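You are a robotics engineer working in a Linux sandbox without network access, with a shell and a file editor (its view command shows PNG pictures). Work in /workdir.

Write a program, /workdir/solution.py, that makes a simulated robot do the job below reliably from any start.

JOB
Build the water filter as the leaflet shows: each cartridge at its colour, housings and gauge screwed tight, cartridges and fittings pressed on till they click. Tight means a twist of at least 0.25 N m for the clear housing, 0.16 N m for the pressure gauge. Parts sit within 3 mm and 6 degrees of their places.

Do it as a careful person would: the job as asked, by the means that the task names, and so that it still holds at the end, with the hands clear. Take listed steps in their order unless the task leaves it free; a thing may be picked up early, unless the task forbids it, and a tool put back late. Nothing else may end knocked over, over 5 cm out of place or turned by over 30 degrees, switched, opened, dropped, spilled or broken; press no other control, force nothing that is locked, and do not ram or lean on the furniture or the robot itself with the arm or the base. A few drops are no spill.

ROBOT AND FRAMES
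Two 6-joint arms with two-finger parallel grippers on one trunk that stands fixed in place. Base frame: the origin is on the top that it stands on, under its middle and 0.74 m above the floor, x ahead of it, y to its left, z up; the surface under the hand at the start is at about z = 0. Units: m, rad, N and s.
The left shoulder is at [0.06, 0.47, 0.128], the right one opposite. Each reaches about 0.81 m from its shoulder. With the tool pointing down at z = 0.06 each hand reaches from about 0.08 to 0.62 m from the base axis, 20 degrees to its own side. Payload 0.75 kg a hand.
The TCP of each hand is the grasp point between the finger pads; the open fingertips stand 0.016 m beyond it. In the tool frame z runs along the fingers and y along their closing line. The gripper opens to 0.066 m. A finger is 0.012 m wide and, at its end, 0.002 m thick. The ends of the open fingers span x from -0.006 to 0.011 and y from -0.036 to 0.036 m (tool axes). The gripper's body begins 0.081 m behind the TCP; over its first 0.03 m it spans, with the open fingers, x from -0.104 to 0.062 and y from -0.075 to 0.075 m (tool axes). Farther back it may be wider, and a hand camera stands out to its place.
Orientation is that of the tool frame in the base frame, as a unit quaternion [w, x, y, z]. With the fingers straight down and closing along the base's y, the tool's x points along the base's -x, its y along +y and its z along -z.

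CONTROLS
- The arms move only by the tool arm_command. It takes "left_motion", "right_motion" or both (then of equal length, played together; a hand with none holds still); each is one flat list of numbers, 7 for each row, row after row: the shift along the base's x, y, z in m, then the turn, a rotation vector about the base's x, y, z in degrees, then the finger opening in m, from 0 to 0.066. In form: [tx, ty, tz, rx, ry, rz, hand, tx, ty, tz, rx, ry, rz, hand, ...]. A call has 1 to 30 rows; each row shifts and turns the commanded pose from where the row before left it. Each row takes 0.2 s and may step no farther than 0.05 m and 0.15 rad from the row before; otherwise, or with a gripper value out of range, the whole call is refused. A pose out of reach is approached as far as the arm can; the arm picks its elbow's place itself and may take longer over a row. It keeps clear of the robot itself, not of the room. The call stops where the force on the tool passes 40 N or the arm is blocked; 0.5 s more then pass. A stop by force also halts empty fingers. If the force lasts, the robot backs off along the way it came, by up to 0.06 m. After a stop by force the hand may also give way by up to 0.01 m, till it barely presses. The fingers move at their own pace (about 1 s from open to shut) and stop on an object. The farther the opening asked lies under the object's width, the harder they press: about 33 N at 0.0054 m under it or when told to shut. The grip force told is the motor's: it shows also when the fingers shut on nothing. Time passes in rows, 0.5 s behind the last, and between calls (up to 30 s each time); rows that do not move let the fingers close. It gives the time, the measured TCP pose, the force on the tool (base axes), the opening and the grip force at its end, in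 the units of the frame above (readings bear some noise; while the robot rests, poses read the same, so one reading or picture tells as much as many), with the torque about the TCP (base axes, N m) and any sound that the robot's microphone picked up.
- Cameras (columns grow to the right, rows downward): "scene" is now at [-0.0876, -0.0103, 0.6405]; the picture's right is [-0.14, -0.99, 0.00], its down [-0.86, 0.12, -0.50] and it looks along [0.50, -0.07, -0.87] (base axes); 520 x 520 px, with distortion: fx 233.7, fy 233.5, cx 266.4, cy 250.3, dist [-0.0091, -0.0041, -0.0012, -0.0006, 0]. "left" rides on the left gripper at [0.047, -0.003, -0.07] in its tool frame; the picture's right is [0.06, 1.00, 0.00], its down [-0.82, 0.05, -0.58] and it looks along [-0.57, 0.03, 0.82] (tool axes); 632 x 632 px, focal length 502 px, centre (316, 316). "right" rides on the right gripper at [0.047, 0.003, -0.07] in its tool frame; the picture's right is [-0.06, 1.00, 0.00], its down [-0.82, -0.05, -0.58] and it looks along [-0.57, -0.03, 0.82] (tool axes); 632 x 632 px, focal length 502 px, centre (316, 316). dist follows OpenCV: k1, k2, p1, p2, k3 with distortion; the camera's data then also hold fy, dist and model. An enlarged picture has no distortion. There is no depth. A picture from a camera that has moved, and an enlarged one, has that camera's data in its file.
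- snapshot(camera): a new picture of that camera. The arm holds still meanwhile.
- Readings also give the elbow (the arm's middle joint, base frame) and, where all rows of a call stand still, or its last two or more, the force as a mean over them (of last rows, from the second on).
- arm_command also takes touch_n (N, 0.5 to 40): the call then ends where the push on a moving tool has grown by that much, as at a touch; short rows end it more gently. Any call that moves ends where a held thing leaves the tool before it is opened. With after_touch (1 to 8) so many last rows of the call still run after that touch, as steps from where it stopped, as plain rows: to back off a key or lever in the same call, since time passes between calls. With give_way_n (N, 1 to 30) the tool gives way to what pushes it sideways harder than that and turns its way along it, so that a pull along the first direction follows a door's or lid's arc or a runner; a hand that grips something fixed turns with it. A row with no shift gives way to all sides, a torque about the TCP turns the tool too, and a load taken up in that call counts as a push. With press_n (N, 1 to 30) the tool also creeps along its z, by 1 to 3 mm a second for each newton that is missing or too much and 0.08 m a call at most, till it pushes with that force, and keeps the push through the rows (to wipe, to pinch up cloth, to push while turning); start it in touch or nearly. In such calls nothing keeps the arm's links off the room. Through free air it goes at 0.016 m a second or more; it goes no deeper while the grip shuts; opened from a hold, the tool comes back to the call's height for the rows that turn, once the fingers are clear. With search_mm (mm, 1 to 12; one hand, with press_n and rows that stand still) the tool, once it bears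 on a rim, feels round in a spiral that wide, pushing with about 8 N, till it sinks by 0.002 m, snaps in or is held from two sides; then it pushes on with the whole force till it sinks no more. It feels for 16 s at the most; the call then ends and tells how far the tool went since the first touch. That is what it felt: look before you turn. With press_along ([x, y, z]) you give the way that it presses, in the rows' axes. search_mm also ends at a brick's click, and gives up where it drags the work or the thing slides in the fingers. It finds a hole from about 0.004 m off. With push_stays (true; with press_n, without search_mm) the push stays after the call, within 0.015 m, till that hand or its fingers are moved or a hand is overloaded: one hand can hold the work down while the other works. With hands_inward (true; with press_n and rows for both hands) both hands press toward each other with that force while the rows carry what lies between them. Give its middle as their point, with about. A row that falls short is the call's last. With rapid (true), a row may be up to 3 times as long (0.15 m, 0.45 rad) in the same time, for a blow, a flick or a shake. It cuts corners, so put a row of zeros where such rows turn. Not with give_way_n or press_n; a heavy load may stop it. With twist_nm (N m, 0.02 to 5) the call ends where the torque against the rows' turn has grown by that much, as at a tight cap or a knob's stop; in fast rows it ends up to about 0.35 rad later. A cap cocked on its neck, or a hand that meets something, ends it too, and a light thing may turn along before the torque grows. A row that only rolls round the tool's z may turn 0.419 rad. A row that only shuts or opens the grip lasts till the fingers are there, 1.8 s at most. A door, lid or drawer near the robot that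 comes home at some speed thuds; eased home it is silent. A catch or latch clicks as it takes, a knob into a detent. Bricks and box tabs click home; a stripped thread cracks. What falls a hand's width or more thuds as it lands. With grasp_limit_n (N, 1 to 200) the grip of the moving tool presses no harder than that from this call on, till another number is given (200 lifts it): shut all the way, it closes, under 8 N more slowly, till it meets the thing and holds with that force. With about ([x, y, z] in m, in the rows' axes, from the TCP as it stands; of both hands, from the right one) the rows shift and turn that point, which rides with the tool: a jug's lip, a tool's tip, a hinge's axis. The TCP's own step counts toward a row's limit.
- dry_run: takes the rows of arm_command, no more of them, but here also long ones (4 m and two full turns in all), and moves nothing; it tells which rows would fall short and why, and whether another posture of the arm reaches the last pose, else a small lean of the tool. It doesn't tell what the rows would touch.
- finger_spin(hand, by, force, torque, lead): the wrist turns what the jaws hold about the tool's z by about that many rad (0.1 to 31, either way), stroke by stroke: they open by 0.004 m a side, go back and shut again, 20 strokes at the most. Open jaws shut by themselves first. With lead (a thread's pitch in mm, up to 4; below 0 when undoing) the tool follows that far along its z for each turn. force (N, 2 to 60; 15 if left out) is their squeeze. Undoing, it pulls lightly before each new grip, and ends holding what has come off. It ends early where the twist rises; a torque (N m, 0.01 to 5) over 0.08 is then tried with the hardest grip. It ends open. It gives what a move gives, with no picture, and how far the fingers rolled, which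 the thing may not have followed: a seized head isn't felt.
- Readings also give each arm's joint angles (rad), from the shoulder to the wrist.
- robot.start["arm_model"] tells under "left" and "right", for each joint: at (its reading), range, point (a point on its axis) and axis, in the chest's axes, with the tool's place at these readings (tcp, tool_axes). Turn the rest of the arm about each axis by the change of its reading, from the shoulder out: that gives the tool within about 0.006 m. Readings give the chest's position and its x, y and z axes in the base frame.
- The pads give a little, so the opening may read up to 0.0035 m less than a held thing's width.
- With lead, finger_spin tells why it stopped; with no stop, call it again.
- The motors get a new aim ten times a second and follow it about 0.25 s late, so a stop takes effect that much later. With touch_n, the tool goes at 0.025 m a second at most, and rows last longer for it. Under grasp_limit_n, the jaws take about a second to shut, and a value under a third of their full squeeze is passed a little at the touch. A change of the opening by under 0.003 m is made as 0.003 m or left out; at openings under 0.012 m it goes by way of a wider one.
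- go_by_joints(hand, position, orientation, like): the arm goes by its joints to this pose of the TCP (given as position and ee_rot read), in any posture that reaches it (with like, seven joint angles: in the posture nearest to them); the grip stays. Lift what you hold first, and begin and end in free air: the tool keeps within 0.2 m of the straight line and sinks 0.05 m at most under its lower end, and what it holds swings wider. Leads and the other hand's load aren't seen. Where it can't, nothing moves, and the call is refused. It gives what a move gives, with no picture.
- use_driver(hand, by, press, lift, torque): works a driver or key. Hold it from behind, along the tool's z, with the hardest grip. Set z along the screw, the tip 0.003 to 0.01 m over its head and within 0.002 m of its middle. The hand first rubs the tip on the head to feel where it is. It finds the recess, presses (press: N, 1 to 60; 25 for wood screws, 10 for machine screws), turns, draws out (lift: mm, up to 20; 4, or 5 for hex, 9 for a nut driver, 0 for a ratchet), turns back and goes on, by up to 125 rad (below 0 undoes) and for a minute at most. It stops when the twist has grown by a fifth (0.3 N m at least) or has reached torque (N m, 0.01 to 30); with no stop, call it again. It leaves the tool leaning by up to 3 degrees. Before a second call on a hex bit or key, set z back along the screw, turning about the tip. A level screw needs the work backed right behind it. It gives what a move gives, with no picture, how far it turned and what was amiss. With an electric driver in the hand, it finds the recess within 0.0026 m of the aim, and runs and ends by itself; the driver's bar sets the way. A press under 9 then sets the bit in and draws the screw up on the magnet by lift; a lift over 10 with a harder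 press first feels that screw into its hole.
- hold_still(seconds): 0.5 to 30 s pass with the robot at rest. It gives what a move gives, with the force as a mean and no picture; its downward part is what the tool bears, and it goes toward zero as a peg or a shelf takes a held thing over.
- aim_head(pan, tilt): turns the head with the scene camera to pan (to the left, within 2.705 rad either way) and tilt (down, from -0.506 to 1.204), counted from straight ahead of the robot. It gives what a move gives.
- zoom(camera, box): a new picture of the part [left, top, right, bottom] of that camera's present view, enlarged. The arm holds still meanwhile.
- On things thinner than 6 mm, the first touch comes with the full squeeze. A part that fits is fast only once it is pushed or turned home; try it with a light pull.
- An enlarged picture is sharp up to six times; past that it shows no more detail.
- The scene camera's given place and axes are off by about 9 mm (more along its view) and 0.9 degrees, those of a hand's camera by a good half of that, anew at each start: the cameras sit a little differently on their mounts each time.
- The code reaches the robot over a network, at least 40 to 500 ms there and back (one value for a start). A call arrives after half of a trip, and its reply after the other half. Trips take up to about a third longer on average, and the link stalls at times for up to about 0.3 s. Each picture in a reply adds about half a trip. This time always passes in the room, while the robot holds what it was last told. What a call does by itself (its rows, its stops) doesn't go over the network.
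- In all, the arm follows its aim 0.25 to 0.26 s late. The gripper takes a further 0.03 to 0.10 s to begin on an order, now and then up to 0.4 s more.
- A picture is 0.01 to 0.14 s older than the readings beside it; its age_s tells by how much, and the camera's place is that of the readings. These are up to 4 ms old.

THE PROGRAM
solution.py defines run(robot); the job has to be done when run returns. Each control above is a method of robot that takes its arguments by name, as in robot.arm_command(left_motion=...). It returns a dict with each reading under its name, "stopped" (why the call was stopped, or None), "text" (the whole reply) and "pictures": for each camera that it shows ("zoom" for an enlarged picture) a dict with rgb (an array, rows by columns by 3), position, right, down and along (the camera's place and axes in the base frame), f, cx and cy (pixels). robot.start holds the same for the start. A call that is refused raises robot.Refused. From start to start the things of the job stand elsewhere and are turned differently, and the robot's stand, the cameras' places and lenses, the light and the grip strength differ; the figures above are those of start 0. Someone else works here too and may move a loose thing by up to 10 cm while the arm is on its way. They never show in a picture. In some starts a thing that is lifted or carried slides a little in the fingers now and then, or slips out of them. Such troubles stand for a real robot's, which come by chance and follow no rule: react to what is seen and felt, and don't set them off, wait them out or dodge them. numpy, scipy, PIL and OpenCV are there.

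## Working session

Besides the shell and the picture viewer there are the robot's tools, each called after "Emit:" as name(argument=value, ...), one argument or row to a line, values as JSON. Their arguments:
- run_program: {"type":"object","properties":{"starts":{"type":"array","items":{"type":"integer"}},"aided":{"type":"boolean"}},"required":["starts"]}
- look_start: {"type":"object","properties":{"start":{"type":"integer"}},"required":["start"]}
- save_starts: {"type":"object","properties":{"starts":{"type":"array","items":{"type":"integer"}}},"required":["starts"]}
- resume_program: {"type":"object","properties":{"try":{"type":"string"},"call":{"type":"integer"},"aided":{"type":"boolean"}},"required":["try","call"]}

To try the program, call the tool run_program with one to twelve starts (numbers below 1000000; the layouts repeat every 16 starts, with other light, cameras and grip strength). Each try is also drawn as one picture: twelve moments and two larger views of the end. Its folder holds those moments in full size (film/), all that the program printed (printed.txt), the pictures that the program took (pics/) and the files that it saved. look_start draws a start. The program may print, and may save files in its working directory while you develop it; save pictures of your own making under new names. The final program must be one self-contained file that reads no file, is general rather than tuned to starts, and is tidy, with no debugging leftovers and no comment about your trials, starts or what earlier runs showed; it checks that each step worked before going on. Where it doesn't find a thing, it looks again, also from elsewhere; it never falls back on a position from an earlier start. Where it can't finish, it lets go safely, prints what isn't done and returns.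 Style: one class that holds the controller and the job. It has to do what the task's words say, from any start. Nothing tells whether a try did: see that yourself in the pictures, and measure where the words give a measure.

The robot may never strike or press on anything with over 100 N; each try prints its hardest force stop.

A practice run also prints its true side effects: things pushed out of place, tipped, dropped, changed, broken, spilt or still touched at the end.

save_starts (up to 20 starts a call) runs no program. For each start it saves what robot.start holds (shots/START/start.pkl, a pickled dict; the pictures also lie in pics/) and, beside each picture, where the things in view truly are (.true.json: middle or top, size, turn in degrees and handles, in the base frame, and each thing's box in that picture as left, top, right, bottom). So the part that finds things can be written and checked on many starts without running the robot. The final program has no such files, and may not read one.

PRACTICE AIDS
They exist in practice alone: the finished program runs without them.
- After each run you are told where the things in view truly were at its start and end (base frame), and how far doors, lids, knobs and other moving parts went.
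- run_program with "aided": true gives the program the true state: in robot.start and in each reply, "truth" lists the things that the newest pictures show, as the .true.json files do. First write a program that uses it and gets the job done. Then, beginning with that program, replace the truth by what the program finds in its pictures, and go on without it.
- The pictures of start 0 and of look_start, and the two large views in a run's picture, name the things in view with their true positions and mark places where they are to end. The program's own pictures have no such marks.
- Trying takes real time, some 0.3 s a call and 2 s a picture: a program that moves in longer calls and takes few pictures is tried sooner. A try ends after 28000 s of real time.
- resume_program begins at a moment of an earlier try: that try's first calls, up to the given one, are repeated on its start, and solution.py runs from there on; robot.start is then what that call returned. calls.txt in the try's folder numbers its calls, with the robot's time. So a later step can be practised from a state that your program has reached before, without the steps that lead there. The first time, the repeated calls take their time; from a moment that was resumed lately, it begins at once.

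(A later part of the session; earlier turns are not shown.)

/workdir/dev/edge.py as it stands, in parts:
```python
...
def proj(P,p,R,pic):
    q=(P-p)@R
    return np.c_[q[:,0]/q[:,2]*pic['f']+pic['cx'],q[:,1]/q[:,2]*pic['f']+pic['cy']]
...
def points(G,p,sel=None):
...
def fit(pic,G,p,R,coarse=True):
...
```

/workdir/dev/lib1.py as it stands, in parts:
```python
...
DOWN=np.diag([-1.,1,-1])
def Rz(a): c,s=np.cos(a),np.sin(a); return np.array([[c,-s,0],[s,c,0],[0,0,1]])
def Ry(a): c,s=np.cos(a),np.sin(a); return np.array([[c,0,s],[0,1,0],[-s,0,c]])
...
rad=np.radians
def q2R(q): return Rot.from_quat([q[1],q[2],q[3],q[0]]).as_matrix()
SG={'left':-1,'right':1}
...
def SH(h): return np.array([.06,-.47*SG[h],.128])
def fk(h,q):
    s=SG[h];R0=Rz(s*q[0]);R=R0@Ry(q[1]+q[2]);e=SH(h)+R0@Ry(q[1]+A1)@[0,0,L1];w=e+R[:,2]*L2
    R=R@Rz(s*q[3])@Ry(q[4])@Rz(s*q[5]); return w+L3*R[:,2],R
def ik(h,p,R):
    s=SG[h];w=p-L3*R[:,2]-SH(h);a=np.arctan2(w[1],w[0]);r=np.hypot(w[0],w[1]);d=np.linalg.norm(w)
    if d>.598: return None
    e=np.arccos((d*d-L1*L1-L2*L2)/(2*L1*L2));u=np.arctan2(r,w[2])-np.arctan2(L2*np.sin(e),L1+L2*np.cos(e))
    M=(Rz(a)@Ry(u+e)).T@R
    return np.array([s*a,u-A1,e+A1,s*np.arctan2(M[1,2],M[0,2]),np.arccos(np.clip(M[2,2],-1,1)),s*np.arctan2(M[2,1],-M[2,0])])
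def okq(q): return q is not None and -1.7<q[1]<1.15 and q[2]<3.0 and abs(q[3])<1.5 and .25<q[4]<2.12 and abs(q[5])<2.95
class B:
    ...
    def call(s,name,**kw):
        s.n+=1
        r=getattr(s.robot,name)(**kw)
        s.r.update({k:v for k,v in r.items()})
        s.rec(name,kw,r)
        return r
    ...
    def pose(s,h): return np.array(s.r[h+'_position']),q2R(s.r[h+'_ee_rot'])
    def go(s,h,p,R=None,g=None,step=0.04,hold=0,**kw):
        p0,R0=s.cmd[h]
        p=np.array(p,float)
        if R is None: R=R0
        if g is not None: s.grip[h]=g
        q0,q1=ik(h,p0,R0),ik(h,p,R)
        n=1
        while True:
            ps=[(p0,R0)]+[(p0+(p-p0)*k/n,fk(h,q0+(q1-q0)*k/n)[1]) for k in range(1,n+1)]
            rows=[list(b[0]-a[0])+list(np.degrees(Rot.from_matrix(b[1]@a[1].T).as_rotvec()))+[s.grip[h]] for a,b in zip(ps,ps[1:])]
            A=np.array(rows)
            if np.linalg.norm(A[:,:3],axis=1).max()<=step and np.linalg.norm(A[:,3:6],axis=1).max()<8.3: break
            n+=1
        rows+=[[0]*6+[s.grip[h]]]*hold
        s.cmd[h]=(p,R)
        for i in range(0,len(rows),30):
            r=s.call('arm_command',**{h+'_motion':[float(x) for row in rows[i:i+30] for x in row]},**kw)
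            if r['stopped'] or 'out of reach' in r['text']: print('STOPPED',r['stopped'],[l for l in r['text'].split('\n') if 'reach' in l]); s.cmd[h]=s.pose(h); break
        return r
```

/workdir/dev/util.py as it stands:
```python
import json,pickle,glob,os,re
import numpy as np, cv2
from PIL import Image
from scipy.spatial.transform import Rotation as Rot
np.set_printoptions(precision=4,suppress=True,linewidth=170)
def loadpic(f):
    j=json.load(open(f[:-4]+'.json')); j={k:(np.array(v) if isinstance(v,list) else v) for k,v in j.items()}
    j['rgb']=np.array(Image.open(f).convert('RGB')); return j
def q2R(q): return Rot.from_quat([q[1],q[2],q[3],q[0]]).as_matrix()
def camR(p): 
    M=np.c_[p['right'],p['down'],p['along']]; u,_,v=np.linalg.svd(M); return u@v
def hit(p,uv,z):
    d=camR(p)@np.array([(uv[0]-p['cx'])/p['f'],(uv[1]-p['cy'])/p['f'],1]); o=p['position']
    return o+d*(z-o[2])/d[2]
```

```bash
cd /workdir; sed -i 's/if d>.598: return None/if d>lim: return None\n    d=min(d,.6055)/; s/^def ik(h,p,R):/def ik(h,p,R,lim=.598):/; s/q0,q1=ik(h,p0,R0),ik(h,p,R)/q0,q1=ik(h,p0,R0,1),ik(h,p,R,1)/' dev/lib1.py
cat > dev/cal4.py <<'E'
from edge import *
import lib1,sys
run=sys.argv[1]; base=np.array(eval(sys.argv[2]))
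log=pickle.load(open(run+'/log.pkl','rb'))
G=pickle.load(open('dev/G.pkl','rb'))
for k in('sx','ex','gx','wx','ox','kx'): G[k]+=0.002
st={}; out=[]; FS={h:sorted(glob.glob(f'{run}/pics/*_{h}.png')) for h in('left','right')}
for n,name,kw,d in log:
    st.update(d)
    for h in('left','right'):
        if h in d['pictures']:
            f=FS[h].pop(0); pic=loadpic(f); q=np.array(st[h+'_joint angles'])[[0,1,3,4,5,6]]
            pr,Rr=np.array(st[h+'_position']),q2R(st[h+'_ee_rot'])
            p0=pic['position']-base;R0=camR(pic)
            try: p,R,m,res=fit(pic,G,p0,R0)
            except Exception: continue
            if m[0].sum()>80 and res<.3: 
                out.append(dict(f=f,h=h,n=n,q=q,p=p+base,R=R,pic={k:v for k,v in pic.items() if k!='rgb'},pr=pr,Rr=Rr,F=st[h+'_ft_force'],T=st[h+'_wrist_torque'],m=m,cmd=st['cmd'][h]))
pickle.dump((base,out),open(run+'/c4.pkl','wb')); print(len(out))
E
time python3 dev/cal4.py runs/006_start4 '[.365,-.05,0]'
cat > dev/cal5.py <<'E'
from edge import *
import lib1,sys
from lib1 import fk,ik,SH,SG,Rz,Ry
base,D=pickle.load(open(sys.argv[1]+'/c4.pkl','rb'))
G=pickle.load(open('dev/G.pkl','rb'))
for k in('sx','ex','gx','wx','ox','kx'): G[k]+=0.002
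P=points(G,np.array([0,0,1.]))[0]+base
def grav(h,q):
    def U(q):
        p,R=fk(h,q); s=SG[h]; R0=Rz(s*q[0]); e=SH(h)+R0@Ry(q[1]+lib1.A1)@[0,0,lib1.L1]; w=p-lib1.L3*R[:,2]
        com=w+R[:,2]*.095-R[:,0]*.03
        return 9.81*(.6*com[2]+.12*w[2]+.7*(w[2]+e[2])/2+.8*(e[2]*.7))
    return np.array([-(U(q+1e-5*e)-U(q))/1e-5 for e in np.eye(6)])
for h in('right','left'):
    S=[d for d in D if d['h']==h]
    for d in S:
        d['tq']=grav(h,d['q']); d['qc']=ik(h,*d['cmd'],1); d['fk0']=fk(h,d['q'])
        d['cp']=d['Rr'].T@(d['pic']['position']-d['pr']); d['cR']=d['Rr'].T@camR(d['pic'])
    def cam(x,d,y=np.zeros(6)):
        p0,R0=d['fk0']
        p1,R1=fk(h,d['q']+x[:6]+x[12:18]*d['tq']+x[18:24]*np.tanh(d['tq']/.03)+x[24:30]*(d['q']-[.7,.2,1.3,0,1.6,0])+y)
        Rt=R1@R0.T@d['Rr']; pt=p1+d['pr']-p0
        return pt+Rt@(d['cp']+x[6:9])+x[30:33],Rt@Rot.from_rotvec(x[9:12]).as_matrix()@d['cR']
    for k,(sag,bl,sc) in enumerate([(1e-5,1e-5,1e-5),(.05,1e-5,1e-5),(1e-5,.02,1e-5),(.05,.02,1e-5),(.05,.02,.02)]):
        def res(x):
            o=[x[:6]/.05,x[6:9]/.004,x[9:12]/.008,x[12:18]/sag,x[18:24]/bl,x[24:30]/sc,x[30:33]/.002]
            for d in S:
                p,R=cam(x,d); ok,uv,n=d['m']
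                o.append(((proj(P[ok],p,R,d['pic'])-uv[ok])*n[ok]).sum(1)/5)
            return np.concatenate(o)
        r=least_squares(res,np.zeros(33),loss='soft_l1',f_scale=.4,x_scale='jac'); x=r.x
        print(h,'off',np.degrees(x[:6]).round(2),'mount',(x[6:9]*1000).round(1),np.degrees(x[9:12]).round(2),'sag',np.degrees(x[12:18]).round(2),'bl',np.degrees(x[18:24]).round(2),'sc',x[24:30].round(3),(x[30:]*1000).round(1),round(r.cost,1))
        if k==3:
          for d in S:
            p,R=cam(x,d); ok,uv,n=d['m']
            print('  ',d['n'],((d['p']-p)*1000).round(1),np.degrees(Rot.from_matrix(d['R']@R.T).as_rotvec()).round(2),np.sqrt(np.median((((proj(P[ok],p,R,d['pic'])-uv[ok])*n[ok]).sum(1))**2)).round(1),d['tq'].round(2)[1:],np.degrees(d['qc']-d['q']).round(1))
E
python3 dev/cal5.py runs/006_start4
```

```text
69
right off [ 0.12 -0.13  0.33 -0.4  -2.38  0.75] mount [-1.8  4.2  2.7] [ 0.15 -0.12  0.01] sag [-0. -0. -0.  0. -0.  0.] bl [-0. -0.  0.  0. -0. -0.] sc [ 0. -0.  0. -0.  0.  0.] [-4.6  0.1 -2.6] 23.8
right off [ 0.13 -0.01  0.39 -0.4  -2.39  0.76] mount [-1.8  4.   3.6] [ 0.11 -0.17  0.01] sag [ 0.   -0.01 -0.02  0.21  0.16 -0.02] bl [-0. -0.  0.  0. -0. -0.] sc [ 0. -0. -0. -0.  0.  0.] [-4.6 -0.1 -1.2] 23.3
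right off [ 0.14 -0.14  0.32 -0.4  -2.38  0.76] mount [-1.8  4.1  2.8] [ 0.13 -0.13  0.01] sag [ 0. -0. -0.  0.  0.  0.] bl [ 0.   -0.02  0.05  0.01 -0.01 -0.01] sc [ 0. -0.  0. -0.  0.  0.] [-4.4  0.1 -2.3] 23.3
right off [ 0.15 -0.04  0.55 -0.4  -2.43  0.77] mount [-1.9  4.1  3.9] [ 0.12 -0.17  0.01] sag [ 0.   -0.01 -0.09  0.16  0.38  0.32] bl [ 0.   -0.01  0.08  0.02 -0.01 -0.03] sc [ 0. -0. -0. -0.  0.  0.] [-4.6 -0.2 -0.9] 23.0
   0 [-0.7  1.  -0.4] [-0.17 -0.19 -0.09] 0.2 [ 7.1   3.17  0.14  0.09 -0.  ] [-0.  -0.  -0.1 -0.   0.1  0. ]
   5 [ 1.3 -0.1  0.9] [0.04 0.33 0.04] 0.3 [6.78 3.16 0.17 0.04 0.  ] [-0.1  0.7 -0.8  0.3  0.3  0.3]
   7 [-0.2 -1.  -0.7] [ 0.24  0.02 -0.02] 0.3 [ 7.69  2.96 -0.1  -0.05  0.01] [ 0.1 -2.5  4.8 -0.5 -4.2  0.4]
   10 [0.5 0.8 0.7] [-0.12  0.11 -0.07] 0.2 [3.4  3.33 0.24 0.19 0.09] [-1.1 -1.2  1.8  2.2 -2.8 -2.1]
   12 [-0.4  0.5 -0.2] [-0.05 -0.03 -0.05] 0.3 [3.37 3.31 0.24 0.18 0.09] [-1.2 -0.6  1.7  2.  -2.7 -2.2]
   14 [-1.1  0.1 -0.4] [-0.03 -0.21 -0.03] 0.2 [4.98 3.29 0.04 0.14 0.04] [-0.9  0.3 -0.2  2.2 -0.2 -2. ]
   16 [ 1.2  0.2 -0.1] [ 0.03  0.27 -0.01] 0.2 [ 4.51  3.34 -0.03  0.2  -0.04] [ 0.2 -1.7  2.  -1.9 -1.9  0.9]
   18 [ 0.8 -0.5 -0.5] [ 0.1   0.23 -0.04] 0.2 [ 6.55  3.11 -0.15  0.08  0.  ] [ 0.1 -2.   3.  -0.7 -2.3 -0.3]
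   20 [-0.5 -0.6 -0.6] [ 0.13 -0.03 -0.02] 0.3 [ 6.56  3.1  -0.15  0.08  0.01] [ 0.1 -2.1  3.5 -0.9 -2.7 -0.2]
   22 [-0.   0.5  0.5] [-0.07  0.04 -0.08] 0.2 [5.   3.31 0.05 0.16 0.  ] [-0.  -0.9  0.7 -0.9 -0.6 -0.1]
   24 [1.4 0.3 0.5] [-0.11  0.29  0.01] 0.2 [5.98 3.16 0.18 0.03 0.  ] [-0.5  0.4 -0.5  0.3  0.3 -0.1]
   26 [ 2.6 -1.3 -1.2] [ 0.29  0.48 -0.01] 0.2 [ 6.59  3.08 -0.13  0.12  0.01] [ 0.1 -1.5  2.5 -1.3 -2.3 -0.4]
   28 [ 1.8 -1.2 -1.6] [ 0.35  0.42 -0.04] 0.2 [ 6.64  3.16 -0.13  0.1   0.01] [ 0.1 -2.7  2.7 -1.3 -2.5 -0.3]
   30 [0.9 1.  1.2] [-0.09  0.24 -0.1 ] 0.2 [4.07 3.22 0.33 0.07 0.08] [-1.2 -1.9  1.8  1.3 -1.8 -1.3]
   32 [ 1.4 -0.6 -1.1] [ 0.14  0.36 -0.03] 0.2 [ 6.69  3.12 -0.18  0.01  0.01] [-0.4 -1.6  2.4 -0.6 -2.9 -0.5]
   34 [ 2.  -0.3 -0.8] [0.04 0.5  0.01] 0.3 [ 6.64  3.07 -0.18 -0.06  0.01] [-0.5 -3.   3.2 -0.6 -3.4 -1.1]
   36 [ 2.  -0.4 -1.3] [ 0.1   0.54 -0.03] 0.2 [ 6.64  3.07 -0.18 -0.06  0.01] [-0.5 -3.   3.  -0.6 -3.3 -1. ]
   38 [-0.4  0.2 -0.4] [ 0.03 -0.05 -0.03] 0.2 [ 5.77  3.22 -0.15  0.08  0.01] [ 0.1 -1.9  1.7 -1.  -2.2  0.2]
   40 [1.4 0.8 1.8] [-0.14  0.42 -0.03] 0.2 [6.73 3.22 0.14 0.1  0.  ] [-0.3 -0.  -0.2 -0.2  0.3 -0.1]
   42 [-0.3 -0.1  0.1] [ 0.   -0.05 -0.  ] 0.3 [3.33 3.31 0.27 0.16 0.1 ] [-1.3 -1.4  1.4  1.8 -2.3 -2.5]
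   44 [-0.8  0.2 -0.4] [-0.02 -0.15 -0.02] 0.1 [3.31 3.29 0.27 0.16 0.1 ] [-1.4 -0.8  1.5  1.6 -2.3 -2.2]
   46 [ 2.8 -0.6  0.3] [0.14 0.63 0.01] 0.3 [ 5.96  3.29 -0.07  0.16  0.  ] [-0.1 -0.3  0.7 -0.9 -1.1 -0.4]
   48 [2.3 0.1 1.8] [-0.02  0.46 -0.  ] 0.2 [ 6.71  2.97  0.17 -0.01  0.  ] [-0.6  0.1  0.   0.6  0.1 -0.5]
   50 [1.1 0.  0.7] [-0.04  0.25 -0.03] 0.3 [ 6.11  3.27 -0.04  0.13  0.  ] [ 0.2 -1.   0.6 -1.2 -0.9 -0.4]
   52 [ 1.1 -0.2  0.5] [ 0.01  0.22 -0.02] 0.3 [ 6.1   3.27 -0.04  0.13  0.  ] [ 0.2 -0.8  0.6 -1.2 -0.9 -0.3]
   54 [-1.3  1.2 -1.6] [-0.15 -0.39 -0.11] 0.2 [ 5.95  3.23  0.14  0.09 -0.  ] [-0.2 -0.6 -0.8 -0.2  0.3 -0. ]
   56 [1.4 0.2 1.2] [-0.02  0.36 -0.06] 0.1 [6.26 3.3  0.07 0.16 0.  ] [-0.2  0.7 -0.9 -0.4  0.3 -0.5]
   58 [1.2 0.9 1. ] [-0.15  0.34 -0.14] 0.2 [6.28 3.29 0.11 0.14 0.  ] [-0.   0.4  0.1 -0.4  0.2 -0.2]
   60 [0.6 1.1 0.6] [-0.17  0.21 -0.16] 0.2 [6.28 3.28 0.11 0.14 0.  ] [-0.   0.5 -0.3 -0.4  0.2 -0.2]
   62 [ 2.4 -0.   1.8] [-0.    0.52 -0.03] 0.2 [6.24 3.23 0.1  0.14 0.  ] [ 0.   0.5 -0.7 -0.4  0.3 -0.6]
   64 [-0.4 -0.1 -0.6] [ 0.08 -0.06 -0.03] 0.2 [ 3.96  3.33 -0.1   0.19 -0.05] [-0.  -2.   2.2 -1.3 -3.   0.3]
   66 [ 0.4 -0.5  0.2] [0.08 0.08 0.06] 0.2 [7.22 3.14 0.15 0.09 0.  ] [-0.2  0.   0.1  0.   0.1 -0.2]
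   68 [-0.3 -0.4 -0.3] [ 0.06 -0.09  0.08] 0.2 [7.22 3.14 0.15 0.09 0.  ] [-0.2  0.   0.1  0.   0.1 -0.4]
   70 [0.9 1.4 0.4] [-0.19  0.18 -0.12] 0.2 [ 6.35  3.16  0.18  0.03 -0.  ] [-0.5 -1.1  0.3  0.3  0.  -0.5]
   72 [ 2.  -0.2  0.3] [0.06 0.42 0.01] 0.2 [ 4.82  3.27 -0.1   0.14  0.01] [ 0.3 -1.3  1.  -1.3 -1.  -0.2]
right off [ 0.1  -0.22  0.58 -0.4  -2.38  0.74] mount [-2.   4.   4.4] [ 0.12 -0.23  0.01] sag [ 0.    0.03 -0.1   0.3   0.7  -0.68] bl [-0.   -0.03  0.08  0.03 -0.01 -0.02] sc [ 0.001 -0.001  0.002 -0.     0.002  0.001] [-4.6  0.2 -0.5] 22.6
left off [-1.13 -0.37 -0.15  3.79 -2.19 -0.79] mount [-3.1  3.1 -3.4] [-0.52 -0.31  0.02] sag [ 0. -0. -0.  0. -0. -0.] bl [ 0. -0. -0. -0. -0. -0.] sc [ 0. -0.  0. -0.  0. -0.] [-7.7  3.7 -3.9] 45.1
left off [-1.06 -0.02  0.29  3.81 -2.19 -0.71] mount [-2.8  3.3 -2.8] [-0.44 -0.43  0.  ] sag [ 0.   -0.03 -0.14  0.17 -0.04 -1.06] bl [-0. -0.  0. -0.  0.  0.] sc [-0.  0. -0. -0.  0.  0.] [-7.   4.2 -2.1] 42.6
left off [-1.14 -0.31 -0.15  3.8  -2.04 -0.77] mount [-3.1  3.1 -3.7] [-0.52 -0.31  0.02] sag [ 0. -0. -0.  0. -0. -0.] bl [-0.   -0.05 -0.02 -0.01 -0.15 -0.05] sc [ 0. -0.  0. -0.  0. -0.] [-7.7  3.7 -4.3] 44.8
left off [-1.08 -0.01  0.3   3.8  -2.24 -0.75] mount [-2.8  3.5 -2.3] [-0.42 -0.45 -0.01] sag [-0.   -0.03 -0.16  0.37  0.12 -2.51] bl [-0.   -0.    0.05 -0.02  0.03  0.12] sc [-0.  0. -0. -0.  0.  0.] [-7.2  4.1 -1.5] 42.1
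   75 [ 2.1 -0.   0.6] [-0.02  0.34 -0.07] 0.2 [5.78 3.25 0.05 0.17 0.  ] [ 0.1  0.1 -1.1 -0.1  0.7  0.1]
   77 [2.9 0.1 1.5] [-0.01  0.7   0.05] 0.7 [ 7.58  3.16  0.11  0.13 -0.  ] [-0.2  1.7 -3.9 -0.1  2.1  0.2]
   79 [ 3.2  0.4 -0.1] [-0.11  0.79 -0.04] 0.2 [ 4.97  3.35 -0.24  0.2   0.01] [ 0.3 -1.4  0.2 -0.3 -0.7  0.2]
   81 [ 2.8  0.2 -0.1] [-0.12  0.76 -0.07] 0.4 [ 4.94  3.33 -0.24  0.2   0.01] [ 0.3 -0.9  0.4 -0.4 -0.8  0.3]
   83 [ 5.2  0.8 -1.1] [-0.14  0.99 -0.06] 0.3 [ 5.72  3.26 -0.17  0.15 -0.01] [ 0.6 -0.5  0.  -1.2 -0.5  0.3]
   85 [-1.9  0.5  0.2] [-0.1  -0.36  0.07] 0.3 [ 7.28  3.23 -0.11  0.14 -0.05] [ 0.1 -1.2  1.5 -0.5 -2.5  0.2]
   87 [ 2.5 -0.2  1.3] [ 0.07  0.45 -0.04] 0.4 [ 5.39  3.37 -0.13  0.22  0.04] [ 0.4 -0.9 -0.4 -0.3  0.6  0.6]
   89 [ 3.4 -0.3  1.6] [ 0.1   0.69 -0.03] 0.3 [ 5.38  3.37 -0.13  0.22  0.04] [ 0.4 -0.8 -0.6 -0.4  0.6  0.5]
   91 [4.1 2.1 2. ] [-0.27  0.75 -0.14] 0.2 [5.24 3.4  0.12 0.25 0.08] [-0.3 -0.3  0.3  1.1 -1.  -0.7]
   93 [1.9 0.2 1. ] [-0.02  0.39 -0.04] 0.2 [6.22 3.29 0.06 0.17 0.  ] [ 0.   0.2 -0.8 -0.3  0.5 -0.2]
   95 [ 1.2 -0.1  1.9] [-0.04  0.35  0.03] 0.4 [3.92 3.44 0.16 0.33 0.08] [ 0.  -0.7 -0.2  0.4  0.  -0.1]
   97 [1.6 0.8 1. ] [-0.15  0.34 -0.12] 0.3 [3.9  3.41 0.16 0.34 0.08] [-0.4  0.1 -0.2  0.7 -0.  -0.7]
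   99 [ 3.8  0.6 -1.9] [-0.21  0.98 -0.06] 0.5 [ 7.13  3.22 -0.15  0.1   0.  ] [ 0.7 -0.4  0.4 -0.7 -1.   0.3]
   101 [2.5 1.  1.4] [-0.21  0.59 -0.06] 0.2 [5.64 3.3  0.16 0.18 0.07] [-0.  -1.5  0.6  0.9 -1.4 -0.3]
   103 [ 3.8  0.5 -0.4] [-0.11  0.83 -0.08] 0.2 [ 4.88  3.3  -0.23  0.15  0.02] [ 0.4 -0.9 -0.3 -0.5 -0.5 -0. ]
   105 [ 3.8  0.6 -0.3] [-0.11  0.87 -0.07] 0.3 [ 4.88  3.3  -0.23  0.15  0.02] [ 0.4 -0.9 -0.1 -0.5 -0.5  0. ]
   107 [ 5.2 -1.   4.4] [0.16 1.18 0.05] 0.4 [5.76 3.26 0.15 0.13 0.01] [ 0.   0.  -0.5  0.4  0.2  0.5]
   109 [3.1 1.8 2.6] [-0.23  0.63 -0.17] 0.3 [5.64 3.27 0.25 0.12 0.07] [-0.  -1.7  0.9  0.3 -1.1 -0. ]
   111 [2.4 0.3 1.1] [-0.05  0.51 -0.01] 0.3 [ 6.87  3.19  0.15  0.09 -0.  ] [ 0.1  0.4 -1.   0.4  0.2 -0.2]
   113 [2.3 0.3 1.1] [-0.1   0.52 -0.04] 0.3 [ 6.9   3.22  0.15  0.08 -0.  ] [ 0.1 -0.4 -0.4  0.4 -0.1 -0.1]
   115 [5.6 0.3 2. ] [-0.    1.13 -0.09] 0.2 [ 5.53  3.3  -0.05  0.16  0.  ] [ 0.3 -1.3  0.5 -0.4 -0.4  0.2]
   117 [3.6 2.5 1.5] [-0.42  0.75 -0.19] 0.3 [7.3  3.32 0.15 0.18 0.07] [-0.2 -0.2 -0.8  1.  -0.6 -0.5]
   119 [ 2.4  1.  -1.6] [-0.25  0.52  0.08] 0.2 [ 7.11  2.99 -0.13  0.1   0.  ] [ 0.4 -0.3 -0.1 -0.7 -0.6 -0.4]
   121 [ 3.6  1.1 -1.7] [-0.28  0.72  0.06] 0.2 [ 7.1   2.99 -0.13  0.1   0.  ] [ 0.4 -0.3 -0.  -0.7 -0.7 -0.4]
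   123 [ 2.  -0.4  1.5] [0.04 0.46 0.04] 0.2 [ 6.86  3.2   0.07  0.15 -0.  ] [-0.1 -1.  -0.1 -0.  -0.2  0.4]
   125 [ 5.2  0.4 -1.4] [-0.21  0.98 -0.1 ] 0.4 [ 6.46  3.15 -0.13  0.08  0.  ] [ 0.3 -1.3  0.3 -0.9 -0.4  0. ]
   127 [3.5 0.4 2. ] [-0.04  0.66 -0.05] 0.1 [ 6.29  3.21  0.1   0.14 -0.  ] [-0.1  0.3 -0.9  0.1  0.3  0. ]
   129 [3.  0.1 1.9] [ 0.02  0.56 -0.04] 0.3 [ 6.32  3.25  0.1   0.14 -0.  ] [-0.1 -0.7  0.1  0.1 -0.1  0. ]
   131 [ 1.8  0.8 -1.5] [-0.3   0.52 -0.02] 0.5 [ 7.27  3.18 -0.03  0.07 -0.02] [ 0.2 -1.1  1.6 -0.9 -1.7  0.3]
   133 [-0.8 -1.1  0.4] [ 0.14 -0.15  0.09] 0.4 [6.21 3.21 0.   0.17 0.  ] [ 0.3 -1.3  0.  -0.4  0.1  0.4]
   135 [ 0.4  0.9 -0.2] [-0.02 -0.08 -0.12] 0.5 [6.21 3.39 0.19 0.24 0.02] [ 0.   0.3 -0.9 -0.   0.2  0.2]
   137 [-0.   0.1  0.2] [ 0.08 -0.07 -0.03] 0.4 [6.21 3.39 0.19 0.24 0.02] [ 0.   0.3 -1.2 -0.   0.4  0.1]
   139 [ 1.6 -0.   0.9] [0.03 0.33 0.01] 0.3 [ 6.04  3.19  0.04  0.16 -0.  ] [ 0.2 -0.2 -0.2 -0.1 -0.1 -0.1]
   141 [ 1.8 -0.5  0.8] [0.08 0.38 0.08] 0.2 [ 7.08  3.22  0.15  0.09 -0.  ] [ 0.2  1.2 -2.3  0.2  0.5  0.5]
left off [-1.05  0.46  0.05  3.82 -2.24 -0.74] mount [-2.4  3.5 -2.4] [-0.41 -0.41  0.  ] sag [-0.   -0.12 -0.1  -0.07 -0.2  -0.62] bl [-0.    0.07  0.01 -0.01  0.07  0.04] sc [-0.002  0.006 -0.002 -0.006 -0.003 -0.   ] [-7.1  4.2 -1.6] 40.7
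real	1m51.464s
user	3m27.247s
sys	0m6.537s
```

```bash
cd /workdir
cd dev; python3 - <<'E'
from util import *
from lib1 import *
log=pickle.load(open('../runs/006_start4/log.pkl','rb'))
prev=None
for n,name,kw,d in log[:100]:
    if name!='arm_command': continue
    h=[k for k in kw if 'motion' in k][0][:-7]
    p,R=np.array(d[h+'_position']),q2R(d[h+'_ee_rot']); pc,Rc=d['cmd'][h]
    q=np.array(d[h+'_joint angles'])[[0,1,3,4,5,6]]
    qc=ik(h,pc,Rc,1)
    print(n,h[0],len(kw[h+'_motion'])//7,d['t'],((p-pc)*1000).round(1),np.degrees(Rot.from_matrix(R@Rc.T).as_rotvec()).round(1),np.degrees(qc-q).round(1),q.round(2),d[h+'_ft_force'],d[h+'_wrist_torque'])
E
```

```text
1 l 6 1.9 [ 2.4  0.9 -1.8] [-0.3  0.   0.1] [ 0.5 -0.5  0.  -0.4  0.4  0.4] [-0.14 -0.44  1.94  0.01  1.65 -0.14] [2.1, 0.4, 1.4] [0.08, -0.13, -0.02]
2 r 11 4.8 [3.1 2.9 8.1] [ 0.9  0.1 -0.1] [-0.1 -0.9  2.3 -0.9 -1.6 -0.1] [-0.13 -0.44  1.9   0.02  1.68 -0.13] [3.2, 0.0, 1.8] [-0.07, -0.14, 0.0]
4 r 14 8.4 [-0.6 -2.4  2.4] [ 0.2 -0.5  0.3] [-0.1  0.7 -0.8  0.3  0.3  0.3] [ 1.15  0.46  0.98 -0.    1.7   1.33] [-1.8, -5.7, -2.5] [0.13, -0.06, 0.07]
6 r 18 13.1 [-2.4 -0.9  1.4] [-1.   1.9 -0.3] [ 0.1 -2.5  4.8 -0.5 -4.2  0.4] [ 0.79  0.72  0.55 -0.13  1.94 -1.65] [-2.0, -2.3, -1.2] [-0.01, 0.05, 0.01]
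8 r 30 20.2 [-0.3  1.9 -0. ] [-1.9 -0.3 -1.2] [-1.1 -1.2  1.8  2.2 -2.8 -2.1] [ 1.23 -0.19  1.89 -0.38  0.78  2.84] [0.8, 3.6, 1.3] [-0.12, 0.04, -0.05]
9 r 1 21.0 [-0.4  1.8 -0.1] [-1.9 -0.3 -1.2] [-1.1 -1.2  1.8  2.2 -2.8 -2.1] [ 1.23 -0.19  1.89 -0.38  0.78  2.84] [1.0, 3.4, 1.5] [-0.08, -0.01, -0.03]
11 r 3 22.5 [-1.4  1.3  4.4] [-1.  -0.4 -1.1] [-1.2 -0.6  1.7  2.  -2.7 -2.2] [ 1.23 -0.19  1.95 -0.41  0.71  2.88] [0.7, 0.8, 1.4] [-0.07, 0.09, -0.03]
13 r 5 24.3 [-2.3 -1.7 -0.1] [-1.3 -1.  -0.8] [-0.9  0.3 -0.2  2.2 -0.2 -2. ] [0.92 0.09 1.47 0.21 1.18 2.05] [-3.5, -2.7, -2.7] [0.03, -0.06, -0.01]
15 r 23 29.8 [-1.4  5.3 -2.2] [-0.1  2.4  0. ] [ 0.2 -1.7  2.  -1.9 -1.9  0.9] [ 0.86  0.    1.69 -0.18  1.31 -0.76] [2.6, 3.5, 1.2] [0.1, -0.02, 0.05]
17 r 3 31.2 [ 0.2  3.1 -0.5] [-0.4  1.5 -0.2] [ 0.1 -2.   3.  -0.7 -2.3 -0.3] [ 0.73  0.42  0.87  0.01  1.87 -1.02] [-2.8, -3.0, -2.2] [0.02, -0.03, -0.03]
21 r 10 36.0 [-2.3  3.2 -2.4] [-0.3  1.1  0. ] [-0.  -0.9  0.7 -0.9 -0.6 -0.1] [1.   0.09 1.45 0.02 1.61 0.35] [3.1, 3.1, 1.3] [-0.04, 0.06, 0.0]
23 r 7 38.3 [-2.9 -0.6 -0.1] [-0.  -0.3  0.3] [-0.5  0.4 -0.5  0.3  0.3 -0.1] [ 1.15  0.3   1.16 -0.    1.68  1.38] [-2.3, -4.4, -1.7] [0.07, 0.0, 0.01]
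25 r 15 42.1 [-2.9  2.9  0.7] [-0.1  1.7 -0.2] [ 0.1 -1.5  2.5 -1.3 -2.3 -0.4] [ 0.81  0.44  0.79  0.02  1.93 -0.76] [-5.0, -4.8, -4.2] [0.12, -0.06, 0.01]
27 r 3 43.6 [-0.9  4.8 -7.7] [-1.   2.6 -0. ] [ 0.1 -2.7  2.7 -1.3 -2.5 -0.3] [ 0.81  0.43  0.91  0.02  1.85 -0.77] [4.9, 4.8, 3.6] [-0.08, 0.16, 0.02]
29 r 18 48.2 [-3.1  4.9 -2.2] [-1.5 -0.7 -0.4] [-1.2 -1.9  1.8  1.3 -1.8 -1.3] [ 1.44 -0.05  1.72 -0.38  1.13  2.3 ] [0.3, 4.0, 1.1] [-0.15, 0.06, -0.03]
31 r 23 53.7 [-4.1  3.8 -0.4] [-0.7  1.9  0.1] [-0.4 -1.6  2.4 -0.6 -2.9 -0.5] [ 0.66  0.45  0.96  0.01  1.77 -1.39] [-2.6, -1.6, -1.6] [0.01, -0.02, -0.03]
33 r 2 55.0 [-2.3  5.9 -7.8] [-1.3  3.1 -0.5] [-0.5 -3.   3.2 -0.6 -3.4 -1.1] [ 0.58  0.45  1.02  0.01  1.73 -1.71] [5.3, 3.2, 2.1] [-0.09, 0.08, 0.01]
37 r 7 59.0 [-1.5  2.3 -5.7] [-0.8  2.6 -0. ] [ 0.1 -1.9  1.7 -1.  -2.2  0.2] [ 0.69  0.25  1.35  0.02  1.59 -0.96] [4.0, 4.0, 1.1] [-0.07, 0.1, 0.0]
39 r 10 61.9 [-3.3  1.6 -0.9] [0.2 0.  0.3] [-0.3 -0.  -0.2 -0.2  0.3 -0.1] [1.16 0.43 1.   0.   1.7  0.94] [-2.8, -5.2, -2.5] [0.08, -0.06, 0.01]
41 r 15 65.7 [-2.3  2.9 -2.1] [-1.4 -0.1 -1.1] [-1.3 -1.4  1.4  1.8 -2.3 -2.5] [ 1.32 -0.2   1.9  -0.43  0.83  2.78] [2.1, 3.7, 0.5] [-0.11, 0.09, -0.06]
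43 r 3 67.1 [-2.7  2.5  3.3] [-0.8 -0.3 -1. ] [-1.4 -0.8  1.5  1.6 -2.3 -2.2] [ 1.32 -0.2   1.96 -0.46  0.77  2.81] [-0.6, 2.3, 1.2] [-0.13, 0.08, -0.08]
45 r 20 72.1 [-4.1  1.2  2.2] [ 0.1  1.1 -0.3] [-0.1 -0.3  0.7 -0.9 -1.1 -0.4] [ 0.88  0.27  1.21  0.02  1.68 -0.38] [-3.2, -3.7, -2.6] [0.06, -0.11, -0.01]
47 r 14 75.8 [-3.  1.  1.] [-0.  -0.7 -0.1] [-0.6  0.1  0.   0.6  0.1 -0.5] [ 1.21  0.48  0.76 -0.01  1.9   1.61] [-1.2, -3.8, -2.0] [0.04, 0.03, 0.04]
49 r 11 78.8 [-2.5  1.7 -3.8] [-0.3  1.7 -0.6] [ 0.2 -1.   0.6 -1.2 -0.9 -0.4] [ 0.91  0.3   1.2   0.02  1.72 -0.16] [2.6, 4.6, 0.9] [-0.08, 0.05, -0.01]
53 r 9 83.3 [-2.  -0.  -9.1] [-1.1  0.6  0. ] [-0.2 -0.6 -0.8 -0.2  0.3 -0. ] [1.14 0.28 1.2  0.   1.68 0.95] [0.0, -0.7, -1.3] [-0.1, 0.03, 0.01]
55 r 4 84.9 [-4.6 -1.4  1.2] [ 0.3  0.3 -0.3] [-0.2  0.7 -0.9 -0.4  0.3 -0.5] [1.07 0.32 1.18 0.01 1.64 0.44] [-2.2, -3.2, -1.1] [-0.13, 0.03, -0.02]
57 r 4 86.6 [-1.4  0.7  3.7] [ 0.7  0.  -0.2] [-0.   0.4  0.1 -0.4  0.2 -0.2] [1.08 0.33 1.23 0.01 1.58 0.69] [0.4, 1.5, 1.2] [-0.09, 0.08, 0.01]
59 r 3 88.0 [-2.1 -0.2  2.8] [ 0.6  0.1 -0.3] [-0.   0.5 -0.3 -0.4  0.2 -0.2] [1.08 0.33 1.3  0.01 1.51 0.69] [0.8, 1.8, 1.6] [-0.08, 0.13, 0.01]
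61 r 2 89.3 [-2.2 -1.   0.4] [ 0.3  0.3 -0.7] [ 0.   0.5 -0.7 -0.4  0.3 -0.6] [1.14 0.33 1.05 0.01 1.76 0.66] [-1.6, -4.6, -3.2] [0.07, -0.03, 0.0]
63 r 15 93.2 [-1.8  3.4 -3.6] [-0.9  2.9 -0.2] [-0.  -2.   2.2 -1.3 -3.   0.3] [ 0.7  -0.09  1.73 -0.13  1.21 -1.37] [3.5, 1.8, 2.1] [-0.04, 0.13, 0.0]
65 r 15 97.2 [-1.8  0.7  1.1] [ 0.2 -0.2 -0.1] [-0.2  0.   0.1  0.   0.1 -0.2] [1.19 0.56 0.75 0.   1.83 1.02] [-1.6, -3.7, -1.7] [0.03, -0.02, 0.04]
69 r 5 100.9 [-1.3  3.2 -7. ] [-0.8 -0.  -0.1] [-0.5 -1.1  0.3  0.3  0.  -0.5] [ 1.15  0.37  1.1  -0.    1.69  1.39] [2.2, 5.8, 1.1] [0.05, 0.03, -0.03]
71 r 11 104.0 [-0.2  3.  -3. ] [ 0.   1.9 -0.5] [ 0.3 -1.3  1.  -1.3 -1.  -0.2] [ 0.75  0.06  1.41  0.02  1.69 -0.51] [3.8, 2.1, 1.9] [0.06, -0.09, -0.01]
73 r 9 106.6 [-0.1  3.8  2.6] [ 1.3 -0.1 -0.2] [ 0.1 -0.1  0.6 -1.2 -0.6 -0.1] [-0.14 -0.45  1.93  0.02  1.67 -0.13] [3.6, 0.0, 0.7] [-0.01, -0.14, -0.05]
74 l 13 109.9 [ 0.4  1.  -4.6] [0.2 0.2 0.1] [ 0.1  0.1 -1.1 -0.1  0.7  0.1] [1.08 0.24 1.12 0.   1.78 0.31] [-1.2, 2.6, -1.5] [0.05, 0.01, 0.02]
76 l 3 111.4 [-3.5  2.4 -4.1] [ 0.1  0.2 -0.3] [-0.2  1.7 -3.9 -0.1  2.1  0.2] [1.17 0.64 0.65 0.   1.85 0.71] [-2.7, 5.7, -2.8] [-0.05, -0.04, 0.01]
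78 l 10 114.2 [ 0.5 -0.  -8.4] [0.8 1.6 0. ] [ 0.3 -1.4  0.2 -0.3 -0.7  0.2] [ 0.68  0.08  1.58  0.24  1.33 -0.79] [2.8, -2.9, 0.9] [0.07, -0.03, -0.01]
80 l 3 115.7 [ 0.1  0.6 -4.2] [ 0.5  1.2 -0.1] [ 0.3 -0.9  0.4 -0.4 -0.8  0.3] [ 0.68  0.08  1.64  0.25  1.26 -0.81] [1.9, -0.8, 2.0] [0.07, 0.01, -0.04]
82 l 4 117.3 [-0.1  1.  -4.1] [-0.2  1.5  0.1] [ 0.6 -0.5  0.  -1.2 -0.5  0.3] [ 0.73  0.23  1.19  0.03  1.62 -1.03] [-2.6, 2.9, -2.4] [-0.07, 0.0, 0.01]
84 l 9 119.9 [-1.8  1.9 -5.5] [1.4 1.8 0.2] [ 0.1 -1.2  1.5 -0.5 -2.5  0.2] [ 0.91  0.55  0.81 -0.12  1.45 -1.78] [-3.7, 4.5, -1.6] [0.01, 0.06, -0.01]
86 l 14 123.6 [ 2.8 -1.3 -8. ] [ 0.2  0.6 -0.1] [ 0.4 -0.9 -0.4 -0.3  0.6  0.6] [ 0.85  0.15  1.39  0.22  1.52 -0.03] [2.8, -2.9, 1.5] [-0.04, -0.11, 0.03]
90 l 15 129.2 [ 0.2  1.8 -2.9] [ 1.2 -0.2  0.3] [-0.3 -0.3  0.3  1.1 -1.  -0.7] [1.18 0.12 1.43 0.08 1.   2.01] [0.1, 2.8, 0.2] [0.1, 0.05, -0.04]
92 l 13 132.7 [-1.4  0.5 -3. ] [0.  0.4 0.2] [ 0.   0.2 -0.8 -0.3  0.5 -0.2] [1.07 0.32 1.13 0.   1.7  0.34] [-1.9, 4.1, -1.7] [-0.04, -0.02, -0.01]
94 l 8 135.1 [ 1.1  0.6 -6.8] [ 1.  -0.1  0.1] [ 0.  -0.7 -0.2  0.4  0.  -0.1] [ 1.28 -0.12  1.86 -0.02  0.9   1.13] [1.5, -3.3, 0.2] [0.07, 0.06, -0.01]
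96 l 3 136.5 [-0.6  1.1 -0.6] [ 0.1 -0.4  0.1] [-0.4  0.1 -0.2  0.7 -0.  -0.7] [ 1.29 -0.12  1.92 -0.02  0.83  1.14] [1.0, -0.5, 1.0] [0.08, 0.03, -0.02]
98 l 13 140.0 [ 1.   4.  -1.5] [0.3 1.3 0.4] [ 0.7 -0.4  0.4 -0.7 -1.   0.3] [ 0.82  0.52  0.94  0.01  1.7  -0.93] [-3.2, 3.5, -2.1] [-0.03, -0.04, 0.02]
```

```bash
cd /workdir/dev; cat >> lib1.py <<'E'
def jac(h,q):
    p,R=fk(h,q);J=np.zeros((6,6))
    for j in range(6):
        p1,R1=fk(h,q+1e-6*np.eye(6)[j]);J[:,j]=np.r_[p1-p,Rot.from_matrix(R1@R.T).as_rotvec()]/1e-6
    return J
E
python3 - <<'E'
from util import *
from lib1 import *
log=pickle.load(open('../runs/005_start4/log.pkl','rb'))
h='right';pc=np.array(log[0][3]['right_position']);Rc=DOWN
for n,name,kw,d in log[:64]:
    if name=='arm_command': pc=pc+kw['right_motion'][:3]
    q=np.array(d[h+'_joint angles'])[[0,1,3,4,5,6]]
    tau=-jac(h,q).T@np.r_[d[h+'_ft_force'],d[h+'_wrist_torque']]
    if n%2==0: print(n,((ik(h,pc,Rc,1)-q)*1000).round(1),tau.round(2))
log=pickle.load(open('../runs/006_start4/log.pkl','rb'))
T=[]
for n,name,kw,d in log:
    if name!='arm_command': continue
    h=[k for k in kw if 'motion' in k][0][:-7]
    q=np.array(d[h+'_joint angles'])[[0,1,3,4,5,6]]
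    T.append(-jac(h,q).T@np.r_[d[h+'_ft_force'],d[h+'_wrist_torque']])
print(np.percentile(T,[2,10,30,50,70,90,98],axis=0).round(2))
E
```

```text
0 [ -0.2 -18.7  29.3   0.  -28.    4.8] [ 0.1   0.07 -0.17  0.03 -0.23 -0.04]
2 [  1.8 -18.7  31.3   0.  -33.    4.8] [-0.17 -0.87 -1.35 -0.05 -0.8  -0.  ]
4 [  1.8 -17.6  30.1  -2.  -32.9   4.8] [ 0.9  -0.71 -1.38  0.41 -0.94 -0.  ]
6 [  1.8 -17.3  36.5  -2.  -34.6   4.8] [-0.32 -0.58 -1.48 -0.09 -1.14  0.01]
8 [  1.8 -19.   37.7  -2.  -35.1   4.8] [ 0.28 -0.97 -1.75  0.14 -1.18 -0.01]
10 [  1.8 -24.5  51.6  -2.  -40.6   4.8] [-0.26 -0.83 -1.58 -0.08 -1.13 -0.04]
12 [  1.8 -24.5  51.6  -2.  -42.6   4.8] [-0.31  0.39  0.05 -0.12 -0.22 -0.04]
14 [  1.8 -27.   46.7  -2.  -40.1   4.8] [ 0.08  0.65  0.99  0.02  0.57 -0.  ]
16 [  1.8 -29.3  50.5  -2.  -41.6   4.8] [ 0.28  0.84  1.45  0.1   0.96 -0.01]
18 [  1.8 -31.6  52.1  -2.  -44.9   4.8] [0.34 0.87 1.27 0.16 0.75 0.01]
20 [  1.8 -32.7  43.4  -2.  -37.1   4.8] [-0.33  0.44  1.29 -0.13  1.   -0.05]
22 [  1.8 -34.7  41.6  -2.  -37.3   4.8] [-0.19  0.33  1.49 -0.1   1.28  0.02]
24 [  0.1 -30.7  36.7  -2.  -33.3   3.1] [-0.19  0.74  1.53 -0.08  1.06  0.01]
26 [ -3.2 -24.7  26.6  -2.  -29.3  -0.2] [ 0.33 -0.37  0.15  0.16  0.4  -0.  ]
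28 [ -3.5 -18.6  21.4  -2.  -27.2   0.5] [-0.1  -1.12 -1.49 -0.04 -0.79 -0.02]
30 [ -2.7 -12.4  21.   -2.  -26.9   2.3] [-0.15 -0.59 -1.03 -0.1  -0.65 -0.01]
32 [ -1.7 -14.4  28.   -2.  -27.9   2.3] [ 0.14 -0.06 -0.25  0.08 -0.23  0.02]
34 [  1.5 -18.6  37.4  -2.  -32.2   5.5] [-0.16  0.51  0.79 -0.09  0.45 -0.01]
36 [  4.8 -24.7  40.6  -2.  -35.3   6.8] [0.1  0.98 1.32 0.06 0.73 0.01]
38 [  5.1 -30.7  31.7  -2.  -30.3   7.1] [0.18 0.37 1.25 0.07 1.01 0.02]
40 [  4.4 -34.6  35.5  -2.  -32.3   6.4] [-0.18  0.78  1.88 -0.07  1.38 -0.02]
42 [  2.7 -37.4  31.2  -2.  -31.1   6.7] [-0.18  0.4   1.67 -0.09  1.36  0.02]
44 [  3.6 -30.2  26.2  -2.  -28.3   7.6] [-0.15  0.22  1.31 -0.04  1.12 -0.02]
46 [  4.9 -22.   19.4  -2.  -24.8   5.9] [ 0.09 -0.89 -1.03  0.04 -0.45 -0.01]
48 [  1.2 -13.6  15.3  -2.  -22.2   5.2] [ 0.21 -0.96 -1.37  0.11 -0.76  0.01]
50 [  2.5 -11.   21.9  -2.  -25.4   5.5] [ 0.15 -0.63 -1.51  0.11 -1.1  -0.  ]
52 [  0.5 -14.   26.9  -2.  -27.4   3.5] [-0.1  -0.75 -1.56 -0.05 -1.12  0.01]
54 [ -1.8 -22.6  41.3  -2.  -33.2   3.2] [-0.26  0.32  0.58 -0.11  0.41 -0.02]
56 [ -1.1 -29.   43.4  -2.  -36.8   2.9] [0.23 0.78 1.37 0.08 0.88 0.04]
58 [ -1.4 -37.2  35.2  -2.  -32.3   2.6] [ 0.15  0.85  1.97  0.06  1.42 -0.03]
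60 [ -1.8 -38.4  34.6  -2.  -30.7   1.2] [ 0.39  0.69  2.02  0.14  1.52 -0.  ]
62 [ -2.1 -34.3  29.8  -2.  -28.9   0.9] [-0.26  0.43  1.82 -0.11  1.51 -0.01]
[[-0.51 -0.83 -1.67 -0.14 -1.24 -0.04]
 [-0.31 -0.74 -1.52 -0.11 -1.05 -0.03]
 [-0.14 -0.43 -0.99 -0.06 -0.77 -0.01]
 [ 0.   -0.25  0.49  0.02  0.19  0.  ]
 [ 0.14  0.14  1.08  0.06  0.67  0.01]
 [ 0.29  0.36  1.39  0.14  0.97  0.02]
 [ 0.49  0.67  1.52  0.2   1.18  0.04]]
```

```bash
cd /workdir; cat > dev/lib2.py <<'E'
CAL={'right':(rad([0.12,-0.13,0.33,-0.4,-2.38,0.75]),np.array([-1.8,4.2,2.7])*1e-3,rad([0.15,-0.12,0.01]),np.array([-4.6,.1,-2.6])*1e-3),
     'left':(rad([-1.13,-0.37,-0.15,3.79,-2.19,-0.79]),np.array([-3.1,3.1,-3.4])*1e-3,rad([-0.52,-0.31,0.02]),np.array([-7.7,3.7,-3.9])*1e-3)}
class C(B):
    def q(s,h): return np.array(s.r[h+'_joint angles'])[[0,1,3,4,5,6]]
    def true(s,h):
        p,R=fk(h,s.q(h)+CAL[h][0]); return p+CAL[h][3],R
    def to(s,h,p,R=None,g=None,tol=.002,n=2,**kw):
        p=np.array(p,float)
        if R is None: R=s.true(h)[1]
        q=ik(h,p-CAL[h][3],R,1)-CAL[h][0]; pr,Rr=fk(h,q)
        for i in range(n):
            s.cmd[h]=s.pose(h)
            r=s.go(h,pr,Rr,g,**kw)
            pt,Rt=s.true(h)
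            if r['stopped'] or (np.linalg.norm(pt-p)<tol and Rot.from_matrix(Rt@R.T).magnitude()<.012): break
        return r
    def rel(s,h,d,w=(0,0,0),n=1,g=None,hold=0,**kw):
        if g is not None: s.grip[h]=g
        rows=([x/n for x in list(d)+list(w)]+[s.grip[h]])*n+([0]*6+[s.grip[h]])*hold
        return s.call('arm_command',**{h+'_motion':[float(x) for x in rows]},**kw)
    def zoomat(s,h,P,size):
        p,R=s.true(h); y=.003*SG[h]
        c=p+R@(np.array([.047,y,-.07])+CAL[h][1]); M=R@np.array([[-.06*SG[h],1,0],[-.82,-.05*SG[h],-.58],[-.57,-.03*SG[h],.82]]).T
        v=(np.array(P)-c)@M; u=316+502*v[:2]/v[2]; k=max(502*size/v[2]/2,53)
        u=np.clip(u,k,632-k)
        return s.call('zoom',camera=h,box=[int(u[0]-k),int(u[1]-k),int(u[0]+k),int(u[1]+k)])
    def zoomscene(s,P,size):
        c=s.robot.start['pictures']['scene']; M=np.c_[c['right'],c['down'],c['along']]
        v=(np.array(P)-c['position'])@M; u=np.array([c['cx'],c['cy']])+c['f']*v[:2]/v[2]; k=max(c['f']*size/v[2]/2,43)
        return s.call('zoom',camera='scene',box=[int(u[0]-k),int(u[1]-k),int(u[0]+k),int(u[1]+k)])
def tool(h,p,tilt=0,roll=0):
    az=np.arctan2(*(np.array(p)-SH(h))[1::-1]); return Rz(az)@Ry(-rad(tilt))@Rz(rad(roll))@DOWN
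def save(r,name):
    from PIL import Image
    Image.fromarray(list(r['pictures'].values())[0]['rgb']).save(name+'.png')
E
cat dev/lib1.py dev/lib2.py > solution.py; cat >> solution.py <<'E'
def run(robot):
    b=C(robot)
    b.to('left',[0.28,0.5,0.25],DOWN); b.to('right',[0.28,-0.5,0.25],DOWN)
    T={t['name']:np.array(t['centre']) for t in robot.start['truth']}
    for n,h,size in [('pressure gauge','left',.06),('inlet elbow','left',.06),('yellow month wheel','left',.05),('white cartridge','left',.12),('black cartridge','left',.12),('green cartridge','left',.12),('blue knob','right',.05),('swan neck spout','right',.17),('clear housing','right',.16),('red seal ring','right',.09)]:
        c=T[n]
        for k,(tilt,roll,z) in enumerate([(0,0,.2),(15,0,.19),(25,170,.22)]):
            R=tool(h,c,tilt,roll); look=R@[-.57,0,.82]
            p=c-look*(z-c[2])/-look[2]
            if np.linalg.norm((p-SH(h))[:2])<.14: R=tool(h,c,-10,90*SG[h]); look=R@[-.57,0,.82]; p=c-look*(z-c[2])/-look[2]
            if not okq(ik(h,p,R)) or (k==2 and n in('pressure gauge','green cartridge')): print('skip',n,k); continue
            b.to(h,p,R,n=1,hold=1); save(b.zoomat(h,c,size),'p_'+n.split()[-1]+n[0]+str(k))
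        save(b.zoomscene(c,size),'p_'+n.split()[-1]+n[0]+'s')
        b.to(h,[0.28,-0.5*SG[h],0.25],DOWN,n=1)
    b.to('left',[.2,.2,.27],tool('left',[.2,.2,0],55,0))
    for k,roll in enumerate([0,90,180]):
        b.to('right',[.33,-.05,.22],Rz(rad(-62+roll))@DOWN); print(b.true('right'),b.true('left')); save(b.call('snapshot',camera='left'),f'g{k}'); save(b.zoomscene([.33,-.05,.3],.3),f'gs{k}')
    b.save()
E
```

```text
(no output)
```

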